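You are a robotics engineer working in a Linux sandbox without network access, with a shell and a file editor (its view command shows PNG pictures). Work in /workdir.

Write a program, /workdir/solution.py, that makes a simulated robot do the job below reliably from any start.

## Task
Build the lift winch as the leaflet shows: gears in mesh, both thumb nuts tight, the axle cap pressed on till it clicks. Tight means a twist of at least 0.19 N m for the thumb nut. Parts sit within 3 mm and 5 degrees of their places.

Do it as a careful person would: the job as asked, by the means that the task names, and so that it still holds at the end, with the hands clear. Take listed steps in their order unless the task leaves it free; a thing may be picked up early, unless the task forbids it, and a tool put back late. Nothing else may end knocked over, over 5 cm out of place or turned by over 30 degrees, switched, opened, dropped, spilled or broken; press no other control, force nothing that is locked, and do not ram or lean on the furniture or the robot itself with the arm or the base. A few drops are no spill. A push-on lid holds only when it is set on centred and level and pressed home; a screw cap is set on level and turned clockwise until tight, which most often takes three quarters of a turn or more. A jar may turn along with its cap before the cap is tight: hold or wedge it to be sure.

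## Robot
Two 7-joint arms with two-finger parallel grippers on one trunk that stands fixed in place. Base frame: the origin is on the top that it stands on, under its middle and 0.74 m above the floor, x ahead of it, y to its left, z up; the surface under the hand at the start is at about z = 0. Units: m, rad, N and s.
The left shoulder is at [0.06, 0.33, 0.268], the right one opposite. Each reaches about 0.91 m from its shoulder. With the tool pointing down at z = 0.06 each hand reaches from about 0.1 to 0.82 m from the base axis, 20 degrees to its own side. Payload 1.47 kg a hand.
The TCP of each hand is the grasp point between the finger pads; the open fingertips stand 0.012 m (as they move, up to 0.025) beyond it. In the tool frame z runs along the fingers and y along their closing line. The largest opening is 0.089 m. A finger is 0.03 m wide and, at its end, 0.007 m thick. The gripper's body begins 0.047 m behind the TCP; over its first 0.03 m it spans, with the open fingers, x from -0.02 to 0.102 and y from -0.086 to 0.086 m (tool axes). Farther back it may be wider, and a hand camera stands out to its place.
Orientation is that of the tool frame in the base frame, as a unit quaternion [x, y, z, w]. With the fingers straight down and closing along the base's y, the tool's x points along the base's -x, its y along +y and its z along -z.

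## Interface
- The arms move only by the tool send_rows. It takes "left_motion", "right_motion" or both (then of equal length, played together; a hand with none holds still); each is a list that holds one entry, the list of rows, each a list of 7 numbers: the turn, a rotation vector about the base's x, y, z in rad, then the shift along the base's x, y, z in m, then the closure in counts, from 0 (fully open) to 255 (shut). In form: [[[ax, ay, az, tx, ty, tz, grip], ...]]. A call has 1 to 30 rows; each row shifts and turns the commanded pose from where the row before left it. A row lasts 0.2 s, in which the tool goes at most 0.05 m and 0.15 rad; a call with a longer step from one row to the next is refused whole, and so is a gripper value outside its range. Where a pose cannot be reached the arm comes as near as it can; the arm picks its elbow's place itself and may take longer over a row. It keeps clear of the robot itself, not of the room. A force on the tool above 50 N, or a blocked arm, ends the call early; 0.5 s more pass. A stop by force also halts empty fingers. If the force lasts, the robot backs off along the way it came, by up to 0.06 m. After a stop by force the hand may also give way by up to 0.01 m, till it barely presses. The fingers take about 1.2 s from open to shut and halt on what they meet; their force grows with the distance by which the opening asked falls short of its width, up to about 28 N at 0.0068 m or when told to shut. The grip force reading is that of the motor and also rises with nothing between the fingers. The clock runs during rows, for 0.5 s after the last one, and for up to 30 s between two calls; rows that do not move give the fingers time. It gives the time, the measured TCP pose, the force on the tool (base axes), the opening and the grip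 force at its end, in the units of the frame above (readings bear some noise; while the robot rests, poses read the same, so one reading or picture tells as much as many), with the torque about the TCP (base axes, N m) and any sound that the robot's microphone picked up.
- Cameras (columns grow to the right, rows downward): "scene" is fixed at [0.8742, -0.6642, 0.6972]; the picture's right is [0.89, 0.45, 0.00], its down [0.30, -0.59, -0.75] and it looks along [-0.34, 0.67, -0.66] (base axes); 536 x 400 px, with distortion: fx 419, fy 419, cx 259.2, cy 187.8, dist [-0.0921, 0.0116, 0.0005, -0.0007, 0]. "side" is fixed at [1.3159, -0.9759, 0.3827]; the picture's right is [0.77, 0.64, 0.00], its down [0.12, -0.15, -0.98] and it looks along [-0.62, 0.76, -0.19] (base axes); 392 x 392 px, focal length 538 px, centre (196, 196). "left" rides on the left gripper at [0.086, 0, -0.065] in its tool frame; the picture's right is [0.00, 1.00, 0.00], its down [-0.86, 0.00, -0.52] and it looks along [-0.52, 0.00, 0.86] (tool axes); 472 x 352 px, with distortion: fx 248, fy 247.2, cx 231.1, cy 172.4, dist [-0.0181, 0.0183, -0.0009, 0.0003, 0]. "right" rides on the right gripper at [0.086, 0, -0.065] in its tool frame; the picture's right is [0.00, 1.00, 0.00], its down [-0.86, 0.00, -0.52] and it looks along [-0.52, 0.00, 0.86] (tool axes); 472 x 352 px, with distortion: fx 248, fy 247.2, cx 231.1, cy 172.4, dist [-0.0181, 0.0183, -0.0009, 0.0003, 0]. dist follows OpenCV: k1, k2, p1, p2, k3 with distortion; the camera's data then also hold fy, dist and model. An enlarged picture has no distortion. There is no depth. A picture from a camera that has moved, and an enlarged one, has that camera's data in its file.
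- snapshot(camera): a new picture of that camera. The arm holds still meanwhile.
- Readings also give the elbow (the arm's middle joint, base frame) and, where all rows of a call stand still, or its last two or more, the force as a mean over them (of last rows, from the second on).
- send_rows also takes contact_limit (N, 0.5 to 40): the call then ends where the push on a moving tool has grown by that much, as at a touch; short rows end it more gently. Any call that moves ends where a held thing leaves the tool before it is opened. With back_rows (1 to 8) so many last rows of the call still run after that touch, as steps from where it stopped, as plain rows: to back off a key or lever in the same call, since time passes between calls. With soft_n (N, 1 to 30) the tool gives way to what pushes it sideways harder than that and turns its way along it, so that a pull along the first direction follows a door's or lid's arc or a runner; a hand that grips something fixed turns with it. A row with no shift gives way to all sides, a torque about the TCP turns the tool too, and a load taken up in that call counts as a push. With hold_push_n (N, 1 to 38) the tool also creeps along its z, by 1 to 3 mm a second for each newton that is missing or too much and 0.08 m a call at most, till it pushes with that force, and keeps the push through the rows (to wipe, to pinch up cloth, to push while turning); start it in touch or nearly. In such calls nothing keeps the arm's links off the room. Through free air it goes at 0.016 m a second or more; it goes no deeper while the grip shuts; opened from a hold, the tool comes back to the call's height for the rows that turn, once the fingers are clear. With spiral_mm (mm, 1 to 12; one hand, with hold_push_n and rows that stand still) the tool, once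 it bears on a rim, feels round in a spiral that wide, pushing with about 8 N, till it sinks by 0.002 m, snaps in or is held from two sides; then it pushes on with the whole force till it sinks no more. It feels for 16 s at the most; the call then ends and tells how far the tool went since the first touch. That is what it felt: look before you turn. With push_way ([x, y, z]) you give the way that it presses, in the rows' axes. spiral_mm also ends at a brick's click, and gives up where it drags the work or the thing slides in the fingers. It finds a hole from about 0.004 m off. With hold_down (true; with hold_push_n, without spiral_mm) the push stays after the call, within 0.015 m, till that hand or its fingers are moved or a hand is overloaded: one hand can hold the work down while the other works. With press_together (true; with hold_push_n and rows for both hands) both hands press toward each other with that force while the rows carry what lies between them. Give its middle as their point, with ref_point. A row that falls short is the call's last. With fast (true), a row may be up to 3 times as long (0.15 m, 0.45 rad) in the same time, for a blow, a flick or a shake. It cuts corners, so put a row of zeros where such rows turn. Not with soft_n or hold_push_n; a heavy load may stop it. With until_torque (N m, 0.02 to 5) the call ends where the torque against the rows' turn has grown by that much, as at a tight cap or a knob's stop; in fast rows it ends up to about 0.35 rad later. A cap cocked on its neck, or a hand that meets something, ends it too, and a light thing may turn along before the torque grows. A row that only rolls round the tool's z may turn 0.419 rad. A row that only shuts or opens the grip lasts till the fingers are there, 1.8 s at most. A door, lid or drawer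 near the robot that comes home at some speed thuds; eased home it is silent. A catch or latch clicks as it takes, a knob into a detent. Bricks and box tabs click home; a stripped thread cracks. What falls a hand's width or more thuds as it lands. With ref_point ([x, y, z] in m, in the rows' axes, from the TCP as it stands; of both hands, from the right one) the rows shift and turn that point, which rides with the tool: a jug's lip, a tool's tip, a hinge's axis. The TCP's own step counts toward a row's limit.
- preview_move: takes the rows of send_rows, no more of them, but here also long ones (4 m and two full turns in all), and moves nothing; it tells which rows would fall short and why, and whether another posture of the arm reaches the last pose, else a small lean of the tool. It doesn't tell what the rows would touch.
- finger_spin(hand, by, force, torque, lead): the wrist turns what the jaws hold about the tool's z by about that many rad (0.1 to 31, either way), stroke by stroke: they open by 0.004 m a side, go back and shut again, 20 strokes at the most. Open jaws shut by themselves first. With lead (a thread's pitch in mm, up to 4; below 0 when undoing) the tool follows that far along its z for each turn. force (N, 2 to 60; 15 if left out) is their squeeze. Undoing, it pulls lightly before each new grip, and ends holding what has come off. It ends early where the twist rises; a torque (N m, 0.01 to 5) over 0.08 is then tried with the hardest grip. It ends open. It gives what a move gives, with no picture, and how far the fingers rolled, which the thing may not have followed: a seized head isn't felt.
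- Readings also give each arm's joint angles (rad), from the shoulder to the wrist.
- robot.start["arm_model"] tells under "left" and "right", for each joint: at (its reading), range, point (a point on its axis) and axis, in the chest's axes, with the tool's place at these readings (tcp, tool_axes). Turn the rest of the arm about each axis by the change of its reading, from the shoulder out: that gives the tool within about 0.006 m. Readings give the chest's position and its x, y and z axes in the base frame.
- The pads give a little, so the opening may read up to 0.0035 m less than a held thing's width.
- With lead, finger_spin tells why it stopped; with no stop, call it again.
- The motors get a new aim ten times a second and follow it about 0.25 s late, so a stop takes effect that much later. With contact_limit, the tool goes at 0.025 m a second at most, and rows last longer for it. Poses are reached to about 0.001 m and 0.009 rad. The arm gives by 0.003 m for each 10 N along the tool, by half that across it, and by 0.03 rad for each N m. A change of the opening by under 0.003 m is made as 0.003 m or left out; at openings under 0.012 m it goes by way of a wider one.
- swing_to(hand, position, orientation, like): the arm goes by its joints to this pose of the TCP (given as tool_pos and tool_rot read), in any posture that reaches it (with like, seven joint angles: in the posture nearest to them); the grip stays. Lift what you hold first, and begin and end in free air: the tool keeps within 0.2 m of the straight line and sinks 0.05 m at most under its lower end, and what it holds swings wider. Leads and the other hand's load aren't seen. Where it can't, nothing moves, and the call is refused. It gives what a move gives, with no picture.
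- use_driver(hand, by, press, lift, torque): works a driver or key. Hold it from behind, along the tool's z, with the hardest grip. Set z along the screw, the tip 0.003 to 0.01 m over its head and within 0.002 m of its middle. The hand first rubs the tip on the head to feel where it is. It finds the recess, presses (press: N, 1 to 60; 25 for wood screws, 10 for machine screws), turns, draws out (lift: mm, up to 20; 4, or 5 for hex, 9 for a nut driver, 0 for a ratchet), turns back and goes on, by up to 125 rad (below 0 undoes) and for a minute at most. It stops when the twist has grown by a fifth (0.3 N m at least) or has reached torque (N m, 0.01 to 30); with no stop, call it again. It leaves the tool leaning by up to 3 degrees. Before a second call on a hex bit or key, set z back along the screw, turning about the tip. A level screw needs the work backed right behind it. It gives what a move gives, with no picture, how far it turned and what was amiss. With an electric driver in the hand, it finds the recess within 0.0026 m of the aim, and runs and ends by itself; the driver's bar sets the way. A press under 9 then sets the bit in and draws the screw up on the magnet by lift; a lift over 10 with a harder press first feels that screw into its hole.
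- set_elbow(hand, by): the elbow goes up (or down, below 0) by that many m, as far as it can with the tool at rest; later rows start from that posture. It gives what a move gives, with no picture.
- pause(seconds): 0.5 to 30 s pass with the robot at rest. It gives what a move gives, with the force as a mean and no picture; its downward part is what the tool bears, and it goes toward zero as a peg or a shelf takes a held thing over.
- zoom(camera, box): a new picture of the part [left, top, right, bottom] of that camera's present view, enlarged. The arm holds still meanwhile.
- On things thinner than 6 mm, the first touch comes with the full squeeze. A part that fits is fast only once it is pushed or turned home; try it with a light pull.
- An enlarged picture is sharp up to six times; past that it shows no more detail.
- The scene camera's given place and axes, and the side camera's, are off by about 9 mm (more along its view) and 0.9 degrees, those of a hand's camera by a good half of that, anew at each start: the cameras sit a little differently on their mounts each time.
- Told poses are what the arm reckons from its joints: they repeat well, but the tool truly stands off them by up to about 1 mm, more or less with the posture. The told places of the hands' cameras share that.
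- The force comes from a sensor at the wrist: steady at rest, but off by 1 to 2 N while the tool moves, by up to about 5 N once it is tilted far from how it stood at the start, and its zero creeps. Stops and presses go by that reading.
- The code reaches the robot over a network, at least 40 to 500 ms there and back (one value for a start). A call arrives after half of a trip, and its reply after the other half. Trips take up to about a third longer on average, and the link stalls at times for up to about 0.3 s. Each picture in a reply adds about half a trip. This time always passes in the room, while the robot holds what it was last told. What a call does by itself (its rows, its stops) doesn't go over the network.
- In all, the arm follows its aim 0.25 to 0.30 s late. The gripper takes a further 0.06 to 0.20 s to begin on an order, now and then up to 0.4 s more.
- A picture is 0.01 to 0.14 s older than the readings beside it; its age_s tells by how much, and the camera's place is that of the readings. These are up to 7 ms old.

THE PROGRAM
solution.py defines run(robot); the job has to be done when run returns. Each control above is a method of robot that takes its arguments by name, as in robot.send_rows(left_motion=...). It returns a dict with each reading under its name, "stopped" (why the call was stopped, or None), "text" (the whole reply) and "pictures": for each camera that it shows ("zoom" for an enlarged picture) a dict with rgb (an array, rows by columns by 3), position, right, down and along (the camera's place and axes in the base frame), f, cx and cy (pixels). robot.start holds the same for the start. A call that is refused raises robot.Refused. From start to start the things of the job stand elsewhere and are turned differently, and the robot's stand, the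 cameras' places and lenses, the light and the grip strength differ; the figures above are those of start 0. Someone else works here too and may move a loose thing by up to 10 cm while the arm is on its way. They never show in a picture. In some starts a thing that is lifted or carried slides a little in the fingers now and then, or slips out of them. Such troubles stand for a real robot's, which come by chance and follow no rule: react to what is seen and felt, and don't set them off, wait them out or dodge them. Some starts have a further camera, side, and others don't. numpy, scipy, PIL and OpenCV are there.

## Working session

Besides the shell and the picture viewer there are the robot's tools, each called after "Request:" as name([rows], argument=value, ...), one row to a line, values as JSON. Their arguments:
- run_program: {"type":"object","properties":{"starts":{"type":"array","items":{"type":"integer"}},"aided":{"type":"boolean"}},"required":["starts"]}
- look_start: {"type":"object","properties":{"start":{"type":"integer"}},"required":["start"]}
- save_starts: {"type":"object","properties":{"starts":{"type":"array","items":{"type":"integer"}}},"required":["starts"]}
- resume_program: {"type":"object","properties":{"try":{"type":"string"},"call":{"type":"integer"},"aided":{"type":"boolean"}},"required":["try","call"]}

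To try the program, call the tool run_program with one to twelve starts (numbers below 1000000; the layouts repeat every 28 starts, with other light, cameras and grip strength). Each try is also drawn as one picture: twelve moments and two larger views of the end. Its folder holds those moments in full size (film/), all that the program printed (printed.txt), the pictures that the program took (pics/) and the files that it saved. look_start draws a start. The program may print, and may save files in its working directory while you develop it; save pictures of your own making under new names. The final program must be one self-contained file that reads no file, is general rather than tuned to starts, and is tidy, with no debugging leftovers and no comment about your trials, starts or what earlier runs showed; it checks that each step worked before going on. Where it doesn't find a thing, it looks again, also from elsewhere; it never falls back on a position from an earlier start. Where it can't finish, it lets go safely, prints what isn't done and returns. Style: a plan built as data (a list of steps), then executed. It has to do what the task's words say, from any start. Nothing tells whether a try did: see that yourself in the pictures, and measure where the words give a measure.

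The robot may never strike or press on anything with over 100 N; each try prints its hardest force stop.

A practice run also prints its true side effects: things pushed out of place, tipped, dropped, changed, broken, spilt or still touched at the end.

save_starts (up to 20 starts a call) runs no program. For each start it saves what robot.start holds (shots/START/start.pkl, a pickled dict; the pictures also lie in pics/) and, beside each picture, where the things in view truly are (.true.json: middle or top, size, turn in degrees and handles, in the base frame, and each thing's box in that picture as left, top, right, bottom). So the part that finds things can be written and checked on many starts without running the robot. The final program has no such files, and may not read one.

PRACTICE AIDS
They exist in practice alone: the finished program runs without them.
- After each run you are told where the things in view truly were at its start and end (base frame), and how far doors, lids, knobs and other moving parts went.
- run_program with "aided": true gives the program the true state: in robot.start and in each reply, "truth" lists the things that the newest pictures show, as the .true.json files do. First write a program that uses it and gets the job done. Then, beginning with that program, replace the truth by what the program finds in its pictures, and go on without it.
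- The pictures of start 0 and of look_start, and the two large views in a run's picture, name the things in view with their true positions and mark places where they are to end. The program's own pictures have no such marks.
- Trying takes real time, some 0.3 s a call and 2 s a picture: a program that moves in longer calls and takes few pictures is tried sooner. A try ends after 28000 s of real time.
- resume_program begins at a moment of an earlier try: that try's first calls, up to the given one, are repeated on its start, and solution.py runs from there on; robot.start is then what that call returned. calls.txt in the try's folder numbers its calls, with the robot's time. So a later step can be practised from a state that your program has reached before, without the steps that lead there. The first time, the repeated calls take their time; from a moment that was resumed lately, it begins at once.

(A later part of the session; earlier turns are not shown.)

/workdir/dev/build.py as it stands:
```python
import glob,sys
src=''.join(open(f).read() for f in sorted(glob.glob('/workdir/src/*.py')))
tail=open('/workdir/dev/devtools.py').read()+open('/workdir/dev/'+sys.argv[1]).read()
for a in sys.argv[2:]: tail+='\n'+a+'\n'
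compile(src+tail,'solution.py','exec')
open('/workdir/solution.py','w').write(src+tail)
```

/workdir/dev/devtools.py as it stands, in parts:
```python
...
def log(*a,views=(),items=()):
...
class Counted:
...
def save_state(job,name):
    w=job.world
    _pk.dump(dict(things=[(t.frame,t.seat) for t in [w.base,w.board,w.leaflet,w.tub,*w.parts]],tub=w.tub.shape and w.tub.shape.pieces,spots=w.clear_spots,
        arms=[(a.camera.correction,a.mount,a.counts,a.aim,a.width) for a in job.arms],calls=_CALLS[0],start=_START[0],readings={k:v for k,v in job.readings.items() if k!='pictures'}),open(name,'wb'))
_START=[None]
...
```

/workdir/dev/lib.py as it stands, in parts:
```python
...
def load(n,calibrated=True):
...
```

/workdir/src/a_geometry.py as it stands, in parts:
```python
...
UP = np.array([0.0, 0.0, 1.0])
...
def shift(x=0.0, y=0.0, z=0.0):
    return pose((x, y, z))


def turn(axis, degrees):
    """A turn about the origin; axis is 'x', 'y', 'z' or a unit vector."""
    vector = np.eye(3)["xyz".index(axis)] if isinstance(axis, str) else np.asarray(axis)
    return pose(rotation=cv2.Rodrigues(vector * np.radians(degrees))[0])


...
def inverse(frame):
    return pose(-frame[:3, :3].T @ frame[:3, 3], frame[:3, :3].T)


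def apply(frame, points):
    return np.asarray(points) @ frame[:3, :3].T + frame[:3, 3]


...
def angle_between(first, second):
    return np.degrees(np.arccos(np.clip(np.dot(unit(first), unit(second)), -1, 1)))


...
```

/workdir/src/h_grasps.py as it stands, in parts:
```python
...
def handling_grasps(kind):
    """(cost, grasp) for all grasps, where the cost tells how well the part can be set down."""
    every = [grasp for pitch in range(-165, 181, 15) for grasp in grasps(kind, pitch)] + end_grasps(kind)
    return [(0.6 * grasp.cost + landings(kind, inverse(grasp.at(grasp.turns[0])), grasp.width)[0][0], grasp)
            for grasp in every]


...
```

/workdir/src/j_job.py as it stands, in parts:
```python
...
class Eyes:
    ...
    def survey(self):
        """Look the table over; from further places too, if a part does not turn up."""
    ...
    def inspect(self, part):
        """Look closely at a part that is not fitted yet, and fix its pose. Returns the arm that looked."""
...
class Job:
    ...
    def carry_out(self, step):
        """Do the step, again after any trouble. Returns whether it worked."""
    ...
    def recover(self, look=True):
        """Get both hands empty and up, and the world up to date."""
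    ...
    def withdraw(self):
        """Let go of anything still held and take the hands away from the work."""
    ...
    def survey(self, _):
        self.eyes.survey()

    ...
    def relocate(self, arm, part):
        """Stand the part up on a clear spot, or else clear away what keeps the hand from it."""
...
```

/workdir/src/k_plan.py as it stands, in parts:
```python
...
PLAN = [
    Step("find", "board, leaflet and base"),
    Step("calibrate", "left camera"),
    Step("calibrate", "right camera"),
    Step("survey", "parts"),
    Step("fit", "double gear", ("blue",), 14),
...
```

```bash
cd /workdir && cat src/g_arm.py; cat dev/devtools.py
```

```text
# --------------------------------------------------------------------------------------
# Moving an arm
# --------------------------------------------------------------------------------------

TRAVEL_HEIGHT = 0.13  # over the tallest pin
HAND_BALLS = np.array([(0, 0, -0.01), (0, 0, -0.09), (0.08, 0, -0.07)]), np.array([0.055, 0.085, 0.04])


def slant(tool):
    return angle_between(tool[:3, 2], -UP)


def way_out(tool):
    """The steepest direction in which the hand can leave without moving along its closing line."""
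    return -tool[:3, 2] if slant(tool) < 6 else unit(UP - tool[:3, 1] * tool[2, 1])


class Arm:
    def __init__(self, robot, readings, world, hand):
        self.robot, self.readings, self.world, self.hand = robot, readings, world, hand
        self.side = 1 if hand == "left" else -1
        chest = pose(readings["chest position"], np.array(readings["chest axes"]).T)
        self.chain = Chain(readings["arm_model"][hand], chest, self.side)
        self.camera = Camera()
        self.lens = readings["pictures"][hand]
        self.mount = inverse(self.tool) @ View(self.lens, self.camera).told
        self.aim = self.tool  # the pose last commanded
        self.counts = 0
        self.idle_force = self.force  # as it last read in free air
        self.part, self.hold = None, None  # what it holds, and that part's pose in the tool frame
        self.width = 0  # of the part that it last closed on
        self.other = None
        self.parking = self.level_pose((0.42, self.side * 0.47, 0.3), 120)
        self.parked_balls = self.balls(next(self.chain.postures(self.parking)))

    @property
    def tool(self):
        rotation = Rotation.from_quat(self.readings[f"{self.hand}_tool_rot"])
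        return pose(self.readings[f"{self.hand}_tool_pos"], rotation.as_matrix())

    @property
    def joints(self):
        return np.array(self.readings[f"{self.hand}_joint angles"])

    @property
    def opening(self):
        return self.readings[f"{self.hand}_gripper_width"]

    @property
    def force(self):
        return np.array(self.readings[f"{self.hand}_ft_force"])

    def call(self, control, **arguments):
        try:
            reply = getattr(self.robot, control)(**arguments)
        except self.robot.Refused as refusal:
            log("REFUSED", control, refusal, self.joints, arguments.get("like"))
            raise NoWay(f"{control} was refused: {refusal}")
        self.readings.update(reply)
        if reply.get("heard"): log("HEARD", reply["heard"], control)
        if "lean" in reply.get("text", "") or "hit" in reply.get("text", "").replace("white", ""): log("LEANT", control, self.joints, [x for x in reply["text"].split(chr(10)) if "lean" in x or "hit" in x])
        for sound in re.findall("snap|click|pop", str(reply.get("heard"))):
            self.world.cap_clicked = sound != "pop"
        if self.part and ("left the tool" in (reply["stopped"] or "") or self.opening < 7 * MM):
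            name, self.part, self.aim, self.world.stale = self.part.name, None, self.tool, True
            raise Trouble(f"the {name} slipped out of the fingers")
        return reply

    def balls(self, joints):
        centres = np.vstack([self.chain.balls(joints), apply(self.chain.tool_at(joints), HAND_BALLS[0])])
        return centres, np.r_[self.chain.radii, HAND_BALLS[1]]

    def link_room(self, joints, other_balls):
        """The room between the links and the things, and between the two arms."""
        (centres, radii), (others, other_radii) = self.balls(joints), other_balls
        between = np.linalg.norm(centres[:, None] - others, axis=2) - radii[:, None] - other_radii
        links = slice(len(self.chain.radii))
        return min(between.min() - 20 * MM, self.world.room_for_balls(centres[links], radii[links]))

    def lowest(self, tool):
        """The height of the lowest point of the hand, or of the part in it."""
        heights = [apply(tool, gripper(0).corners)[:, 2].min()]
        if self.part:
            heights.append(apply(tool @ self.hold, self.part.shape.corners)[:, 2].min())
        return min(heights)

    def hand_room(self, tool):
        """The room round the hand, also over any part that stands where it is not expected."""
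        room = self.world.room(gripper(self.opening), tool, enough=min(25 * MM, self.lowest(tool) - 0.09))
        return self.world.room(self.part.shape, tool @ self.hold, enough=room) if self.part else room

    def postures(self, goal, then=None):
        """(cost, joints) for the goal, best first; then is a pose to go on to in a line."""
        found = []
        for joints in self.chain.postures(goal):
            path = [joints] if then is None else [joints, self.chain.solve(then, joints)]
            if path[-1] is None or self.chain.spare(path[-1]) < 0.08:
                continue
            room = min(self.link_room(each, self.other.parked_balls) for each in path)
            spare = min(self.chain.spare(each) for each in path)
            stretch = min(each[3] for each in path)
            if room > 0:
                cost = 2 * max(0, 1 - room / 0.04) + 3 * max(0, 0.5 - spare) + 2 * max(0, 1 - stretch)
                found.append((cost + 0.2 * abs(joints[2]), joints))
        return sorted(found, key=lambda entry: entry[0])

    def swing_is_clear(self, start, end, slack):
        """Whether the hand and the links stay clear; near the ends as clear as they are there."""
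        ends = [self.hand_room(self.chain.tool_at(joints)) for joints in (start, end)]
        count = int(np.abs(end - start)[:6].max() / 0.04 + abs(end - start)[6] / 0.2) + 2
        other_balls = self.other.balls(self.other.joints)
        needed = min(-slack, self.link_room(start, other_balls) - 2 * MM)
        return all(self.link_room(joints, other_balls) > needed
                   and self.hand_room(self.chain.tool_at(joints)) > min(*ends, 15 * MM) - 2 * MM
                   for joints in np.linspace(start, end, count + 1)[1:-1])

    def routes(self, end):
        yield [end]
        for height in (0.06, 0.15):
            first, last = (self.chain.solve(shift(z=height) @ self.chain.tool_at(joints), joints)
                           for joints in (self.joints, end))
            for route in ([last, end], [first, end], [first, last, end]):
                if all(joints is not None and self.chain.spare(joints) > 0.05 for joints in route):
                    yield route
        for _, middle in self.postures(self.level_pose((0.45, self.side * 0.25, 0.35), 160)):
            yield [middle, end]

    def level_pose(self, position, yaw):
        """The tool pointing down, turned by yaw the way that this arm's wrist can turn."""
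        return pose(position) @ turn("z", self.side * yaw) @ DOWN

    def travel(self, goal, then=None):
        """Swing through free air to the goal, with the other arm out of the way."""
        if self.world.room(gripper(self.opening), goal) < 0:
            raise NoWay(f"there is no room for the {self.hand} hand")
        if goal is not self.parking:
            self.other.park()
        for slack, (_, end) in itertools.product((0, 8 * MM), self.postures(goal, then)):
            for route in self.routes(end):
                legs = list(zip([self.joints] + route, route))
                if all(self.swing_is_clear(*leg, slack) for leg in legs):
                    with contextlib.suppress(NoWay):
                        return self.swing_along(legs, goal)
                    break
        raise NoWay(f"the {self.hand} arm finds no clear way")

    def swing_along(self, legs, goal):
        """Swing in stretches so short that the robot takes the very way that was checked."""
        stops = [joints for start, end in legs
                 for joints in np.linspace(start, end, int(np.abs(end - start).max() / 2.4) + 2)[1:]]
        for joints in stops[:-1]:
            self.swing(self.chain.tool_at(joints), joints)
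        self.swing(goal, stops[-1])

    def swing(self, goal, joints):
        stopped = self.call("swing_to", hand=self.hand, position=goal[:3, 3].tolist(), like=joints.tolist(),
                            orientation=Rotation.from_matrix(goal[:3, :3]).as_quat().tolist())["stopped"]
        self.aim, self.idle_force = self.tool if stopped else goal, self.force
        self.check(stopped)

    def check(self, stopped):
        if stopped:
            self.world.stale = True
            raise Trouble(f"the {self.hand} arm was stopped: {stopped}")

    def follow(self, poses, **options):
        """Pass through the poses, one a row. Returns why the arm was stopped, if it was."""
        rows = [[*rotation_between(start, end).tolist(), *(end - start)[:3, 3].tolist(), self.counts]
                for start, end in zip([self.aim] + poses, poses)]
        for first in range(0, len(rows), 30):
            motion = {f"{self.hand}_motion": [rows[first:first + 30]]}
            stopped = self.call("send_rows", **motion, **options)["stopped"]
            if stopped:
                self.aim = self.tool
                return stopped
        self.aim = self.tool if "hold_push_n" in options or "soft_n" in options else poses[-1]
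        return None

    def glide(self, goal, step=25 * MM, **options):
        """Go to the goal in a straight line."""
        way, spin = (goal - self.aim)[:3, 3], rotation_between(self.aim, goal)
        count = int(max(np.linalg.norm(way) / step, np.linalg.norm(spin) / 0.12)) + 1
        poses = [pose(self.aim[:3, 3] + way * share, cv2.Rodrigues(spin * share)[0] @ self.aim[:3, :3])
                 for share in np.arange(1, count + 1) / count]
        return self.follow(poses, **options)

    def glide_true(self, goal, **options):
        """Glide so that the measured pose, not the commanded one, ends at the goal."""
        lag = pose((self.aim - self.tool)[:3, 3])
        return self.glide(lag @ pose(goal[:3, 3], self.aim[:3, :3] @ self.tool[:3, :3].T @ goal[:3, :3]), **options)

    def twist(self, axis, degrees, step=5, **options):
        """Turn the tool about the z of the frame axis."""
        count = int(abs(degrees) / step) + 1
        return self.follow([axis @ turn("z", degrees * share) @ inverse(axis) @ self.aim
                            for share in np.arange(1, count + 1) / count], **options)

    def roll_wrist(self, angle):
        """Roll the hand till the last joint stands at that angle."""
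        way = np.sign(self.chain.axes[6] @ self.chain.tool[:3, 2])
        self.check(self.twist(self.aim, way * np.degrees(angle - self.joints[6]), step=15))

    def set_fingers(self, opening):
        self.counts = round(float(np.interp(opening / MM, OPENINGS, COUNTS)))
        self.follow([self.aim])

    def correct_depth(self, error):
        """The held part is lower by error than it looked, so farther along the line of sight."""
        sight = self.hold[:3, 3] - (self.mount @ self.camera.correction)[:3, 3]
        self.hold = pose(sight * error / -(self.tool[:3, :3] @ sight)[2]) @ self.hold

    def raised(self, tool, way=UP):
        """The pose from which the hand, and a part in it, can travel."""
        return pose(way * max(0, TRAVEL_HEIGHT - self.lowest(tool)) / way[2]) @ tool

    def rise(self, **options):
        """Go up till the hand really is clear; the first part of the way may only undo a push."""
        for _ in range(3):
            way = (self.raised(self.tool, way_out(self.aim)) - self.tool)[:3, 3]
            if np.linalg.norm(way) > 3 * MM:
                self.check(self.glide(pose(way) @ self.aim, **options))

    def is_parked(self):
        return np.linalg.norm((self.parking - self.tool)[:3, 3]) < 0.02

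    def park(self):
        if not self.is_parked():
            self.travel(self.parking)

    def with_eye_at(self, eye, yaw):
        """The tool pointing down and turned by yaw, with its camera at the eye."""
        return self.level_pose(eye, yaw) @ pose(-self.mount[:3, 3])

    def facing(self, target, yaw, lean, distance):
        """The tool pose whose camera looks at the target, lean degrees from straight down."""
        camera = pose(target) @ turn("z", yaw) @ DOWN @ turn("y", -lean) @ turn("z", 90) @ shift(z=-distance)
        return camera @ inverse(self.mount @ self.camera.correction)

    def blinds(self):
        return [(Volume(fingers(self.opening / MM)), self.tool)]

    def snapshot(self, camera):
        return self.call("snapshot", camera=camera)["pictures"][camera]

    def whole_view(self):
        return View(self.snapshot(self.hand), self.camera, self.blinds())

    def zoom(self, box):
        return self.call("zoom", camera=self.hand, box=[int(edge) for edge in box])["pictures"]["zoom"]

    def look(self, target, span):
        """An enlarged picture that is span high at the target."""
        local = apply(inverse(self.tool @ self.mount @ self.camera.correction), target)
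        size = np.array(self.lens["rgb"].shape[1::-1])
        scale = self.lens["f"] / max(local[2], 0.03)
        half = size / 2 * np.clip(span * scale / size[1], 1 / 6, 1)
        centre = np.clip(local[:2] * scale + (self.lens["cx"], self.lens["cy"]), half, size - half)
        return View(self.zoom([*(centre - half), *(centre + half)]), self.camera, self.blinds())

    def panorama(self):
        """The view above the fingers, enlarged three times."""
        width, height = np.array(self.lens["rgb"].shape[1::-1]) // 3
        tiles = [self.zoom([column * width, row * height, (column + 1) * width + 1, (row + 1) * height + 1])
                 for row in range(2) for column in range(3)]
        return View(stitch(tiles), self.camera, self.blinds())
# dev-only helpers, appended to the sources by build.py
import pickle as _pk, time as _tm, os as _os
np.set_printoptions(precision=2,suppress=True,linewidth=200)
_N=[0]; _JOB=[None]; _T0=_tm.time()
def v6(T): return '['+' '.join(f'{x:.1f}' for x in np.r_[T[:3,3]*1000,np.degrees(Rotation.from_matrix(T[:3,:3]).as_rotvec())])+']'
def _overlay(view,items):
    im=view.rgb.copy()
    for k,it in enumerate(items):
        if it[1] is None: continue
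        _,px,_=seen_edges(it[0],it[1],view,it[2] if len(it)>2 else ())
        for p in px: cv2.circle(im,(int(p[0]*16),int(p[1]*16)),12,[(0,255,0),(255,0,255),(0,255,255)][k%3],-1,cv2.LINE_AA,4)
    return im
def log(*a,views=(),items=()):
    out=[]
    for x in a:
        if isinstance(x,np.ndarray) and x.shape==(4,4): out.append(v6(x))
        elif isinstance(x,(float,np.floating)): out.append(f'{x:.4g}')
        else: out.append(str(x).replace('\n',' | '))
    if views:
        _os.makedirs('dbg',exist_ok=True); _N[0]+=1
        for k,v in enumerate(views): cv2.imwrite(f'dbg/{_N[0]:03d}_{k}_{str(a[0]).replace(" ","_")}.jpg',_overlay(v,items)[...,::-1],[1,88])
        out.append(f'#{_N[0]}')
        _pk.dump(dict(a=[x for x in a if isinstance(x,(str,float,np.ndarray))],items=[it[1] for it in items],views=[dict(rgb=cv2.imencode('.jpg',v.rgb,[1,97])[1],f=v.f,centre=v.centre,pose=v.pose,blinds=[(b.pieces,f) for b,f in v.blinds]) for v in views],
            arms=[(m.tool,m.opening,m.hold,m.part and m.part.name) for m in _JOB[0].arms] if _JOB[0] else None),open(f'dbg/{_N[0]:03d}.pkl','wb'))
    j=_JOB[0]
    with open('log.txt','a') as f: print(f'{j.readings["time"]:.0f}s c{_CALLS[0]}' if j else '',*out,file=f)
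_CALLS=[0]
class Counted:
    def __init__(s,r): s._r=r; s.start=r.start; s.Refused=r.Refused
    def __getattr__(s,k):
        f=getattr(s._r,k)
        def g(**kw):
            _CALLS[0]+=1
            return f(**kw)
        return g
def seed_truth(job,truth):
    w=job.world; used=[]
    for t in truth:
        F=pose(t['centre'])@turn('z',t['yaw'])
        if t['name']=='winch leaflet': w.leaflet.frame=pose((*t['centre'][:2],0))@turn('z',t['yaw']-90)@shift(x=.0965)
        elif t['name']=='winch project board': w.board.frame=pose((*t['centre'][:2],0))@turn('z',t['yaw']-90)
        elif t['name']=='winch base': w.base.frame=F@shift(z=-.049)
        else:
            p=[p for p in w.parts if p.name==t['name'] and p not in used][0]; used.append(p)
            p.frame=F@pose(-p.shape.bulk.middle)
    w.tub.frame=np.eye(4); w.tub.shape=Shape([prism(oblong(0,327,-650,-420),0,86)],spacing=50)
def save_state(job,name):
    w=job.world
    _pk.dump(dict(things=[(t.frame,t.seat) for t in [w.base,w.board,w.leaflet,w.tub,*w.parts]],tub=w.tub.shape and w.tub.shape.pieces,spots=w.clear_spots,
        arms=[(a.camera.correction,a.mount,a.counts,a.aim,a.width) for a in job.arms],calls=_CALLS[0],start=_START[0],readings={k:v for k,v in job.readings.items() if k!='pictures'}),open(name,'wb'))
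_START=[None]
def load_state(robot,name):
    S=_pk.load(open(name,'rb')); _START[0]=S['start']; _CALLS[0]=S['calls']
    now=robot.start; robot.start=S['start']
    job=Job(robot); job.readings.update(S['readings']); w=job.world
    for t,(f,s) in zip([w.base,w.board,w.leaflet,w.tub,*w.parts],S['things']): t.frame,t.seat=f,s
    w.tub.shape=S['tub'] and Shape(S['tub'],spacing=50); w.clear_spots=S['spots']
    for a,(c,m,n,aim,wd) in zip(job.arms,S['arms']): a.camera.correction,a.mount,a.counts,a.aim,a.width=c,m,n,aim,wd
    return job
```

```bash
cd /workdir && cat src/f_world.py
```

```text
# --------------------------------------------------------------------------------------
# What is known of the things on the table
# --------------------------------------------------------------------------------------

CERTAIN, SURE, DOUBTFUL = 0.48, 0.36, 0.18  # scores of a part's fit
WIDE_MARGIN, CLOSE_MARGIN = 6 * MM, 2 * MM  # to keep from the leaflet and the tub


class Trouble(Exception):
    """Something did not go as meant."""


class NoWay(Trouble):
    """An arm cannot get to a pose."""


class Hopeless(Trouble):
    """Trying again would not help."""


@dataclass(eq=False)
class Thing:
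    name: str
    shape: Shape
    colour: str
    margin: float = 1.2 * MM  # the least distance to keep from it
    kind: Kind = None
    frame: np.ndarray = None  # None while it is held or not found
    seat: np.ndarray = None  # its pose on the base, once it is fitted
    not_at: list = field(default_factory=list)  # places where a close look did not find it

    @property
    def middle(self):
        return apply(self.frame, self.shape.middle)


class World:
    def __init__(self):
        self.base = Thing("winch base", BASE, "green")
        self.board = Thing("project board", BOARD, "wood")
        self.leaflet = Thing("leaflet", LEAFLET, "white", WIDE_MARGIN)
        self.tub = Thing("tub", None, "blue", WIDE_MARGIN)
        self.parts = [Thing(name, kind.shape, kind.colour, kind=kind)
                      for name, kind in KIT.items() for _ in range(kind.count)]
        self.bumps = []  # where a finger has met something that is not known otherwise
        self.stale = False  # whether things may have moved since the table was last looked over
        self.cap_clicked = False  # whether a click was heard since a part was last picked up
        self.clear_spots = []  # places on the board that look bare

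    def keep_wide(self):
        self.bumps.clear()
        self.leaflet.margin = self.tub.margin = WIDE_MARGIN

    def allow_closer(self):
        """Give the hands a little more room to plan in. Returns whether there was any to give."""
        if self.bumps:
            self.bumps.clear()
        elif self.leaflet.margin > CLOSE_MARGIN:
            self.leaflet.margin = self.tub.margin = CLOSE_MARGIN
        else:
            return False
        return True

    def things(self, without=()):
        everything = [self.board, self.base, *self.parts, *self.bumps, self.leaflet, self.tub]
        return [thing for thing in everything if thing.frame is not None and thing not in without]

    def fitted(self):
        return [part for part in self.parts if part.seat is not None]

    def loose(self):
        return [part for part in self.parts if part.seat is None]

    def level(self, points):
        """The height of the table, the board, the base or a fitted part under each point."""
        levels, ground = np.zeros(len(points)), points * (1, 1, 0)
        for thing in (self.board, self.base, *self.fitted()):
            near = np.hypot(*(ground - thing.middle)[:, :2].T) < thing.shape.bulk.radius
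            back, sky = inverse(thing.frame), thing.middle * (1, 1, 0) + 20 * UP
            free = thing.shape.bulk.clear_share(apply(back, ground[near]), apply(back, sky), 0)
            levels[near] = np.maximum(levels[near], (1 - free) * sky[2])
        return levels

    def is_possible(self, part, frame):
        """Whether the part can rest at this pose: not sunk, afloat, or inside another thing."""
        corners = apply(frame, part.shape.bulk.corners)
        over = (corners[:, 2] - self.level(corners)).min()
        near_base = np.linalg.norm((corners.mean(0) - self.base.middle)[:2]) < 0.12
        if corners[:, 2].min() < -5 * MM or over > (0.09 if near_base else 0.016):
            return False
        core = apply(frame, part.shape.core)
        if any(np.linalg.norm(core.mean(0) - place) < 8 * MM for place in part.not_at):
            return False
        return all(np.mean(thing.shape.bulk.distance(apply(inverse(thing.frame), core)) < -MM) < 0.2
                   for thing in self.things([part, *self.bumps])
                   if np.linalg.norm(thing.middle - core[0]) < thing.shape.radius + 0.1)

    def place_base(self, frame):
        self.base.frame = frame
        for part in self.fitted():
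            part.frame = frame @ part.seat

    def blinds(self, without=()):
        return [(thing.shape.bulk, thing.frame) for thing in self.things([*without, *self.bumps])]

    def hidden_share(self, part, eye):
        points = apply(part.frame, part.shape.core)
        return np.any([volume.hides(apply(inverse(frame), points), apply(inverse(frame), eye))
                       for volume, frame in self.blinds([part])], 0).mean()

    def room(self, shape, frame, without=(), enough=25 * MM):
        """How much room the shape has at this pose, beyond the margins; no more than enough."""
        room = min(enough, apply(frame, shape.bulk.corners)[:, 2].min() - self.board.margin)
        for thing in self.things(without):
            if room < 0:
                break
            gap = thing.shape.bulk.gap(shape.bulk, inverse(thing.frame) @ frame, room + thing.margin)
            room = gap - thing.margin
        return room

    def room_for_balls(self, centres, radii):
        room = (centres[:, 2] - radii).min()
        for thing in self.things():
            near = np.linalg.norm(centres - thing.middle, axis=1) < thing.shape.bulk.radius + 0.12
            if near.any():
                gaps = thing.shape.bulk.distance(apply(inverse(thing.frame), centres[near])) - radii[near]
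                room = min(room, gaps.min() - thing.margin)
        return room

    def area(self):
        """Points a little over all places where a loose part may lie."""
        xs, ys = np.arange(-0.40, 0.21, 4 * MM), np.arange(-0.56, 0.64, 4 * MM)
        points = apply(self.board.frame, list(itertools.product(xs, ys, [0])))
        points[:, 2] = self.level(points) + 10 * MM
        return points

    def look_at_spot(self, part, spot, views, upright):
        """The part's best (pose, score) near the spot, either standing or any other way."""
        shape = part.shape
        grain = float(np.clip(shape.radius / 14, 2 * MM, 5 * MM))
        views = [view for view in views if view.shows([spot + 0.02 * UP], border=10)[0]]
        views = sorted(views, key=lambda view: -view.scale(spot))[:4 if upright else 3]
        if not views:
            return None, 0.0
        levels, counts = np.unique(np.round(self.level(spot + lattice(30 * MM, 3 * MM)) / grain), return_counts=True)
        levels = levels[counts > 0.06 * counts.sum()] * grain
        if part.kind.flats:
            levels = np.r_[levels, levels + 9 * MM]
        frames = [pose(spot) @ frame for frame in resting_poses(part.kind, upright)]
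        frame, score = locate(part, frames, lattice(max(14 * MM, shape.radius), grain, levels), views, grain,
                              self.blinds([self.board, part]), tries=2 if upright else 5,
                              allowed=lambda frame: self.is_possible(part, frame), leeway=(8, 15))
        if frame is None:
            return None, 0.0
        witnesses = sum(view.shows(apply(frame, shape.core)).mean() for view in views)
        return frame, score * min(1, witnesses / 2) * part.kind.likelihood(frame) ** 2

    def look_for(self, part, views, upright):
        """The part's best (pose, score) in views of the whole table."""
        area, size = self.area(), np.sort(part.shape.high - part.shape.low)[1]
        values = promise(views, area, self.blinds([self.board]), part.colour, size)
        best = None, 0.0
        for spot in peaks(area, values, max(14 * MM, part.shape.radius), 20 if size < 25 * MM else 10):
            for posture in {True, upright}:
                best = best_of([best, self.look_at_spot(part, spot, views, posture)])
            if best[1] > CERTAIN:
                break
        return best

    def find_parts(self, views, parts, least):
        """Bear out the parts' poses, and look for those that are not where they were."""
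        for part in parts:
            if part.frame is not None:
                frame, score = refine(part, part.frame, views, 3 * MM, self.blinds([part]), leeway=(8, 15))
                log("kept", part.name, score, inverse(part.frame) @ frame)
                part.frame = frame if score > 0.8 * SURE else None
        for upright, needed in ((True, SURE), (False, least)):
            for part in parts:
                if part.frame is None:
                    frame, score = self.look_for(part, views, upright)
                    log("search", part.name, upright, score, frame)
                    part.frame = part.kind.right_way_up(frame) if score > needed else None

    def close_fit(self, part, views):
        """The part's best (pose, score) near where it is thought to be, in close views of it."""
        kind, middle, blinds = part.kind, pose(part.middle), self.blinds([part])
        frames = [part.frame @ turn("z", roll) for roll in np.arange(0, kind.period % 360 or 1, 22.5)]
        if not kind.reversible:
            frames.append(middle @ turn(part.frame[:3, 0], 180) @ inverse(middle) @ part.frame)
        frames += [self.look_at_spot(part, part.middle * (1, 1, 0), views, upright)[0] for upright in (True, False)]
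        found = [refine(part, frame, views, 2.5 * MM, blinds) for frame in frames if frame is not None]
        log("candidates", [(round(kind.tilt(f)), round(s, 2)) for f, s in found])
        frame, score = best_of(entry for entry in found if self.is_possible(part, entry[0]))
        if frame is None:
            return None, 0.0
        frame = kind.right_way_up(frame)
        if kind.tilt(frame) < max(3, np.degrees(2 * MM / part.shape.radius)):
            middle = pose(apply(frame, part.shape.middle))
            frame = middle @ tip_over(frame[:3, 2], UP) @ inverse(middle) @ frame
            frame, _ = fit(part.shape, frame, views, (1, 0.6), blinds, (5, (0.01, 0.01, 10)))
        sunk = -apply(frame, part.shape.bulk.corners)[:, 2].min()
        return shift(z=max(0, sunk - 0.5 * MM)) @ frame, score

    def track(self, thing, views, reach, yaws, grain):
        """The best (pose, score) of a large thing that stands within reach of where it was."""
        middle = pose(thing.middle)
        frames = [middle @ turn("z", yaw) @ inverse(middle) @ thing.frame for yaw in yaws]
        return locate(thing, frames, lattice(reach, grain), views, grain, self.blinds([thing]),
                      leeway=((30, 30, 0.1), (0.01, 0.01, 10)))

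    def find_base(self, views):
        """Look for the base all over the board."""
        found = []
        for along in (-0.2, 0, 0.2):
            self.base.frame = self.board.frame @ shift(0, along, BOARD_TOP)
            found.append(self.track(self.base, views, 0.16, range(0, 360, 6), 6 * MM))
        self.base.frame = best_of(found)[0]

    def find_fixtures(self, views):
        """Bear out the poses of the base, the board and the leaflet, or find where they have gone."""
        for thing, reach in ((self.base, 10 * MM), (self.board, 10 * MM), (self.leaflet, 40 * MM)):
            frame, score = self.track(thing, views, reach, (-3, 0, 3), 5 * MM)
            log("fixture", thing.name, score, inverse(thing.frame) @ frame)
            if score < 0.25:
                moved, moved_score = self.track(thing, views, 0.12, range(0, 360, 5), 7 * MM)
                log("fixture far", thing.name, moved_score, inverse(thing.frame) @ moved)
                frame = moved if moved_score > 1.5 * score else frame
            if thing is not self.base:
                thing.frame = frame
                continue
            self.place_base(frame)
            free, _ = fit(BASE, frame, views, (5, 3, 1.5, 0.7), self.blinds([thing]))
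            if np.abs(apply(free, BASE.corners) - apply(frame, BASE.corners)).max() > 3 * MM:
                self.place_base(free)

    def align(self, views):
        """Turn each view a little, so that it has the base and the board where the others have them."""
        for view in views:
            view.told, view.camera = view.pose, Camera((0.5, 0.5))
            fit(BASE, self.base.frame, [view], (6, 3, 1.5, 0.7), self.blinds([self.base]), (0.01, 0.01),
                camera=view.camera, anchors=[(BOARD, self.board.frame, view)])

    def find_clear_spots(self, views):
        xs, ys = np.arange(-0.15, 0.11, 4 * MM), np.arange(-0.28, 0.33, 4 * MM)
        area = apply(self.board.frame, list(itertools.product(xs, ys, [BOARD_TOP + 3 * MM])))
        clutter = promise(views, area, [], "any", 10 * MM).reshape(len(xs), -1)
        disc = cv2.getStructuringElement(cv2.MORPH_ELLIPSE, (19, 19))
        clutter = cv2.dilate(clutter, disc, borderValue=1) + cv2.GaussianBlur(clutter, (0, 0), 10)
        self.clear_spots = [spot + BOARD_TOP * UP for spot in peaks(area, -clutter.ravel(), 0.045, 10)]

    def find_tub(self, views):
        """Box in the large patch that looks blue at its foot and its rim in all views that show it."""
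        grid = np.stack(np.meshgrid(np.arange(0, 700, 5), np.arange(-750, 750, 5), [0]), -1)[:, :, 0]
        votes, witnesses = np.zeros((2, *grid.shape[:2]))
        for view, points in itertools.product(views, (grid * MM, (grid + UP * TUB_RIM) * MM)):
            shown = view.shows(points.reshape(-1, 3)).reshape(votes.shape)
            votes += shown & (tint(sample(view.rgb, view.project(points)), self.tub.colour) > 0.5)
            witnesses += shown
        mask = cv2.morphologyEx(np.uint8((votes >= 2) & (votes > 0.6 * witnesses)), cv2.MORPH_OPEN, np.ones((3, 3)))
        count, labels = cv2.connectedComponents(mask)
        patch = max((grid[labels == label] for label in range(1, count)), key=len, default=None)
        if patch is not None and np.ptp(patch, 0).max() > 80:
            (_, y0, _), (x1, y1, _) = patch.min(0) - 5, patch.max(0) + 5
            self.tub.shape = Shape([prism(oblong(0, x1, y0, y1), 0, TUB_RIM),
                                    prism(oblong(0, x1 - 20, y0 + 20, y1 - 20), 0, TUB_LOAD)], spacing=50)
            self.tub.frame = np.eye(4)
```

```bash
cd /workdir && cat > dev/x_flip.py <<'EOF'
# deliberately turn parts over, forget them, then run the normal plan
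import types as _ty
SETS=[[('thumb nut',180),('axle cap',180),('drum gear',180)],
      [('double gear',180),('string drum',180),('winch crank',90)],
      [('winch crank',180),('thumb nut',180),('axle cap',180)],
      [('drum gear',180),('double gear',180),('thumb nut',180)]]
KEYS={}
def flip(job,part,deg):
    global landings
    kind=part.kind; FL=turn('x',deg); c=apply(inverse(FL),kind.shape.bulk.corners); FL=FL@shift(z=c[:,2].min())
    if deg==90: FL=FL@shift(y=(c[:,1].min()+c[:,1].max())/2*0)
    B=inverse(FL)
    fk=_ty.SimpleNamespace(shape=_ty.SimpleNamespace(bulk=_ty.SimpleNamespace(corners=apply(B,kind.shape.bulk.corners)),core=apply(B,kind.shape.core),middle=apply(B,kind.shape.middle)),tilt=lambda f:angle_between(f[:3,2],UP))
    orig=landings
    landings=lambda k,hold,width: orig(fk,hold@FL,width) if k is kind else orig(k,hold,width)
    handling_grasps.cache_clear()
    try:
        for n in range(5):
            try:
                if n: job.recover()
                if part.frame is None: job.eyes.survey()
                if part.frame is None: log('FLIP lost',part.name); return
                arm=job.eyes.inspect(part)
                t=angle_between((part.frame@FL)[:3,2],UP); log('FLIP',part.name,n,t)
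                if t<40: return
                job.relocate(arm,part)
            except Trouble as tr:
                log('FLIP TROUBLE',tr)
        job.recover()
    finally:
        landings=orig; handling_grasps.cache_clear()
def run(robot):
    robot=Counted(robot)
    _START[0]=dict(robot.start); job=Job(robot); _JOB[0]=job
    key=min(KEYS,key=lambda k:np.abs(np.array(k)-robot.start['left_tool_pos']).sum()); S=SETS[KEYS[key]]; print(S)
    for k,step in enumerate(PLAN):
        if k==4:
            for name,deg in S:
                part=[p for p in job.world.parts if p.name==name and p.frame is not None]
                if part: flip(job,part[0],deg)
            for p in job.world.parts:
                if p.name in dict(S): p.frame=None
            log('===== FLIPPED'); job.carry_out(PLAN[3])
        save_state(job,f'state{k}.pkl'); log('=====',k,step)
        if not job.carry_out(step): print('Not done from',k,step); break
    else: print('done')
    save_state(job,'state99.pkl')
    job.withdraw()
    print('real',round(_tm.time()-_T0))
EOF
python - <<'EOF'
import pickle,glob
for s in (1,2,4,5,7,3,8,9):
    try:
        d=pickle.load(open(f'/workdir/shots/{s}/start.pkl','rb')); print(s,d['left_tool_pos'])
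    except Exception as e: print(s,e)
EOF
ls shots runs | tr '\n' ' '; du -sh runs; df -h /workdir | tail -1
```

```text
1 [0.4015, 0.2297, 0.3017]
2 [0.3377, 0.1991, 0.3555]
4 [0.4403, 0.1425, 0.288]
5 [0.4325, 0.1656, 0.3008]
7 [0.3502, 0.1738, 0.3346]
3 [0.3746, 0.1136, 0.3556]
8 [0.4113, 0.2122, 0.2679]
9 [0.4079, 0.2193, 0.3059]
runs: 001_start0 003_start0 004_start1 005_start1 006_start1 007_start2 008_start6 009_start0 009_start10 009_start11 009_start12 009_start13 009_start2 009_start3 009_start4 009_start5 009_start8 009_start9 010_start1 011_start1 012_start1 013_start1 014_start7 015_start7 016_start1 016_start7 016_start8 017_start7 018_start7 019_start7 020_start7 021_start7 022_start8 023_start8 024_start8 025_start8 026_start8 027_start2 027_start9 028_start9 029_start9 030_start0 030_start10 030_start5 030_start6 031_start10 032_start10 033_start1 033_start10 033_start11 033_start12 033_start13 034_start2 034_start3 034_start4 034_start7 034_start9 035_start3 035_start38 035_start40 035_start8 035_start9  shots: 0 1 10 11 12 13 2 3 4 5 6 7 8 9 3.1G	runs
/dev/vda        252G  4.6G   77G   6% /
```

```bash
cd /workdir && ls dev/x_flip.py && python dev/build.py x_flip.py "KEYS={(0.4015,0.2297,0.3017):0,(0.3377,0.1991,0.3555):1,(0.4403,0.1425,0.288):2,(0.4325,0.1656,0.3008):3}" && tail -5 solution.py && ls runs | tail -3
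```

```text
dev/x_flip.py
    save_state(job,'state99.pkl')
    job.withdraw()
    print('real',round(_tm.time()-_T0))

KEYS={(0.4015,0.2297,0.3017):0,(0.3377,0.1991,0.3555):1,(0.4403,0.1425,0.288):2,(0.4325,0.1656,0.3008):3}
035_start40
035_start8
035_start9
```

Request:
run_program(starts=[1,2,4,5])

```text
start 1: the program ran to its end; ended at 1735 s after 936 calls; force stops 0; side effects: none; picture: runs/036_start1/film.png
truly, at the start (base frame, m): winch base middle [0.465, -0.07, 0.061], turned 90.0 degrees; double gear middle [0.448, -0.271, 0.023], turned -36.0 degrees; drive pinion middle [0.577, -0.316, 0.049], turned -135.0 degrees; brass collar middle [0.667, -0.016, 0.018], turned -101.0 degrees; drum gear middle [0.664, -0.294, 0.021], turned 33.0 degrees; string drum middle [0.486, -0.426, 0.014], turned 160.0 degrees; white spacer middle [0.647, 0.155, 0.026], turned -39.0 degrees; black pillar middle [0.42, 0.126, 0.038], turned 33.0 degrees; black pillar middle [0.429, 0.179, 0.038], turned -166.0 degrees; top plate middle [0.6, -0.07, 0.025], turned 90.0 degrees; winch crank middle [0.57, -0.255, 0.029], turned 77.0 degrees; thumb nut middle [0.57, 0.135, 0.018], turned -6.0 degrees; thumb nut middle [0.433, 0.251, 0.018], turned -19.0 degrees; axle cap middle [0.689, -0.171, 0.007], turned -126.0 degrees; winch leaflet middle [0.199, -0.004, 0.133], turned 85.0 degrees; winch project board middle [0.525, -0.07, 0.011], turned 90.0 degrees
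truly, at the end (base frame, m): winch base middle [0.465, -0.07, 0.061], turned 90.0 degrees; double gear middle [0.465, -0.07, 0.037], turned -155.0 degrees; drive pinion middle [0.465, -0.106, 0.063], turned -85.0 degrees; brass collar middle [0.464, -0.034, 0.032], turned 112.0 degrees; drum gear middle [0.465, -0.033, 0.047], turned -55.0 degrees; string drum middle [0.465, -0.033, 0.062], turned 122.0 degrees; white spacer middle [0.465, -0.07, 0.062], turned 86.0 degrees; black pillar middle [0.465, -0.155, 0.051], turned -87.0 degrees; black pillar middle [0.464, 0.015, 0.051], turned 37.0 degrees; top plate middle [0.465, -0.069, 0.081], turned 90.0 degrees; winch crank middle [0.477, -0.105, 0.104], turned 5.0 degrees; thumb nut middle [0.465, -0.155, 0.09], turned 114.0 degrees; thumb nut middle [0.465, 0.015, 0.09], turned 53.0 degrees; axle cap middle [0.465, -0.106, 0.107], turned -142.0 degrees; orange t-shirt middle [0.18, -0.544, 0.039], its own corners (two of the hem, then the upper outer ends) [[0.185, -0.463, 0.006], [0.203, -0.539, 0.005], [0.082, -0.56, 0.005], [0.253, -0.483, 0.007]], the middle of its top edge [0.128, -0.636, 0.006], 17% lying open; wash tub middle [0.17, -0.535, 0.043], turned 90.0 degrees
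[('thumb nut', 180), ('axle cap', 180), ('drum gear', 180)]
fit: string drum (red): the string drum slipped out of the fingers
fit: axle cap (yellow): the axle cap is no longer under the hand
fit: axle cap (yellow): the axle cap is not where it was seen
done
real 3163

start 2: the program ran to its end; ended at 2113 s after 885 calls; force stops 0; side effects: none; picture: runs/036_start2/film.png
truly, at the start (base frame, m): winch base middle [0.465, -0.07, 0.061], turned 90.0 degrees; double gear middle [0.339, -0.331, 0.011], turned -149.0 degrees; drive pinion middle [0.36, -0.173, 0.037], turned 119.0 degrees; brass collar middle [0.651, -0.006, 0.018], turned -120.0 degrees; drum gear middle [0.429, -0.283, 0.021], turned 145.0 degrees; string drum middle [0.555, -0.415, 0.021], turned 107.0 degrees; white spacer middle [0.618, 0.163, 0.026], turned 74.0 degrees; black pillar middle [0.411, 0.11, 0.038], turned -178.0 degrees; black pillar middle [0.449, 0.29, 0.008], turned 177.0 degrees; top plate middle [0.6, -0.07, 0.025], turned 90.0 degrees; winch crank middle [0.579, -0.296, 0.029], turned 90.0 degrees; thumb nut middle [0.557, 0.095, 0.018], turned 90.0 degrees; thumb nut middle [0.505, 0.173, 0.018], turned -31.0 degrees; axle cap middle [0.494, 0.063, 0.019], turned 62.0 degrees; winch project board middle [0.525, -0.07, 0.011], turned 90.0 degrees; winch leaflet middle [0.209, -0.062, 0.133], turned 90.0 degrees
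truly, at the end (base frame, m): winch base middle [0.465, -0.07, 0.061], turned 90.0 degrees; double gear middle [0.465, -0.07, 0.037], turned -92.0 degrees; drive pinion middle [0.465, -0.106, 0.063], turned -89.0 degrees; brass collar middle [0.465, -0.033, 0.032], turned 157.0 degrees; drum gear middle [0.465, -0.034, 0.047], turned -105.0 degrees; string drum middle [0.465, -0.034, 0.062], turned -15.0 degrees; white spacer middle [0.466, -0.07, 0.062], turned -127.0 degrees; black pillar middle [0.465, -0.154, 0.051], turned -54.0 degrees; black pillar middle [0.465, 0.015, 0.051], turned -122.0 degrees; top plate middle [0.466, -0.07, 0.081], turned 90.0 degrees; winch crank middle [0.477, -0.106, 0.104], turned 1.0 degrees; thumb nut middle [0.465, -0.155, 0.09], turned 176.0 degrees; thumb nut middle [0.465, 0.015, 0.09], turned 31.0 degrees; axle cap middle [0.465, -0.107, 0.107], turned 20.0 degrees; orange t-shirt middle [0.18, -0.544, 0.039], its own corners (two of the hem, then the upper outer ends) [[0.185, -0.463, 0.006], [0.203, -0.539, 0.005], [0.082, -0.56, 0.005], [0.253, -0.483, 0.007]], the middle of its top edge [0.128, -0.636, 0.006], 17% lying open; wash tub middle [0.17, -0.535, 0.043], turned 90.0 degrees
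[('double gear', 180), ('string drum', 180), ('winch crank', 90)]
fit: double gear (blue): the double gear slipped out of the fingers
fit: winch crank (yellow): the winch crank slipped out of the fingers
done
real 3456

start 4: the program ran to its end; ended at 1796 s after 885 calls; force stops 0; side effects: none; picture: runs/036_start4/film.png
truly, at the start (base frame, m): winch base middle [0.497, -0.037, 0.061], turned -77.0 degrees; double gear middle [0.525, -0.297, 0.023], turned -11.0 degrees; drive pinion middle [0.555, -0.24, 0.049], turned 86.0 degrees; brass collar middle [0.438, -0.251, 0.018], turned 27.0 degrees; drum gear middle [0.399, -0.365, 0.021], turned 116.0 degrees; string drum middle [0.546, -0.399, 0.026], turned 167.0 degrees; white spacer middle [0.481, 0.153, 0.026], turned -11.0 degrees; black pillar middle [0.383, 0.06, 0.038], turned 59.0 degrees; black pillar middle [0.403, 0.246, 0.038], turned -128.0 degrees; top plate middle [0.6, -0.07, 0.025], turned 90.0 degrees; winch crank middle [0.63, -0.295, 0.029], turned 49.0 degrees; thumb nut middle [0.685, 0.01, 0.01], turned 89.0 degrees; thumb nut middle [0.351, 0.222, 0.006], turned 32.0 degrees; axle cap middle [0.69, 0.152, 0.007], turned -2.0 degrees; winch leaflet middle [0.196, 0.021, 0.133], turned 94.0 degrees; winch project board middle [0.525, -0.07, 0.011], turned 90.0 degrees
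truly, at the end (base frame, m): winch base middle [0.497, -0.037, 0.061], turned -77.0 degrees; double gear middle [0.497, -0.037, 0.037], turned -135.0 degrees; drive pinion middle [0.489, -0.001, 0.063], turned -168.0 degrees; brass collar middle [0.505, -0.073, 0.032], turned 36.0 degrees; drum gear middle [0.505, -0.072, 0.047], turned -62.0 degrees; string drum middle [0.505, -0.073, 0.062], turned 28.0 degrees; white spacer middle [0.497, -0.037, 0.062], turned -82.0 degrees; black pillar middle [0.478, 0.047, 0.051], turned -23.0 degrees; black pillar middle [0.515, -0.12, 0.051], turned -123.0 degrees; top plate middle [0.497, -0.036, 0.081], turned -78.0 degrees; winch crank middle [0.477, -0.004, 0.104], turned -168.0 degrees; thumb nut middle [0.478, 0.046, 0.09], turned 33.0 degrees; thumb nut middle [0.515, -0.12, 0.09], turned 69.0 degrees; axle cap middle [0.489, -0.001, 0.107], turned 39.0 degrees; orange t-shirt middle [0.18, -0.544, 0.039], its own corners (two of the hem, then the upper outer ends) [[0.185, -0.463, 0.006], [0.203, -0.539, 0.005], [0.082, -0.56, 0.005], [0.253, -0.483, 0.007]], the middle of its top edge [0.128, -0.636, 0.006], 17% lying open; wash tub middle [0.17, -0.535, 0.043], turned 90.0 degrees
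[('winch crank', 180), ('thumb nut', 180), ('axle cap', 180)]
done
real 3251

start 5: the program ran to its end; ended at 2064 s after 1120 calls; force stops 0; side effects: none; picture: runs/036_start5/film.png
truly, at the start (base frame, m): winch base middle [0.388, -0.055, 0.059], turned -90.0 degrees; double gear middle [0.493, -0.027, 0.023], turned -80.0 degrees; drive pinion middle [0.666, -0.174, 0.049], turned 152.0 degrees; brass collar middle [0.461, -0.259, 0.018], turned -113.0 degrees; drum gear middle [0.408, -0.302, 0.021], turned 10.0 degrees; string drum middle [0.54, -0.328, 0.026], turned 4.0 degrees; white spacer middle [0.472, 0.161, 0.026], turned -95.0 degrees; black pillar middle [0.398, 0.13, 0.038], turned -180.0 degrees; black pillar middle [0.53, 0.169, 0.038], turned 150.0 degrees; top plate middle [0.6, -0.07, 0.025], turned 90.0 degrees; winch crank middle [0.569, -0.248, 0.029], turned 142.0 degrees; thumb nut middle [0.56, 0.088, 0.018], turned 92.0 degrees; thumb nut middle [0.559, 0.322, 0.006], turned 53.0 degrees; axle cap middle [0.537, 0.043, 0.019], turned -107.0 degrees; winch project board middle [0.525, -0.07, 0.011], turned 90.0 degrees; winch leaflet middle [0.199, -0.012, 0.133], turned 81.0 degrees
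truly, at the end (base frame, m): winch base middle [0.386, -0.055, 0.059], turned -90.0 degrees; double gear middle [0.387, -0.055, 0.035], turned -63.0 degrees; drive pinion middle [0.385, -0.018, 0.061], turned -87.0 degrees; brass collar middle [0.387, -0.092, 0.03], turned -67.0 degrees; drum gear middle [0.386, -0.091, 0.045], turned -179.0 degrees; string drum middle [0.385, -0.091, 0.06], turned 91.0 degrees; white spacer middle [0.385, -0.055, 0.06], turned -57.0 degrees; black pillar middle [0.386, 0.03, 0.05], turned -144.0 degrees; black pillar middle [0.386, -0.139, 0.05], turned -130.0 degrees; top plate middle [0.384, -0.055, 0.08], turned -90.0 degrees; winch crank middle [0.371, -0.019, 0.102], turned -177.0 degrees; thumb nut middle [0.384, 0.03, 0.089], turned -81.0 degrees; thumb nut middle [0.384, -0.14, 0.089], turned 25.0 degrees; axle cap middle [0.383, -0.018, 0.106], turned -134.0 degrees; orange t-shirt middle [0.18, -0.544, 0.039], its own corners (two of the hem, then the upper outer ends) [[0.185, -0.463, 0.006], [0.203, -0.539, 0.005], [0.082, -0.56, 0.005], [0.253, -0.483, 0.007]], the middle of its top edge [0.128, -0.636, 0.006], 17% lying open; wash tub middle [0.17, -0.535, 0.043], turned 90.0 degrees
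[('drum gear', 180), ('double gear', 180), ('thumb nut', 180)]
fit: double gear (blue): the double gear is not where it was seen
fit: double gear (blue): the double gear is not where it was seen
fit: double gear (blue): the double gear is not where it was seen
fit: double gear (blue): the fingers did not close on the double gear
done
real 3626
```

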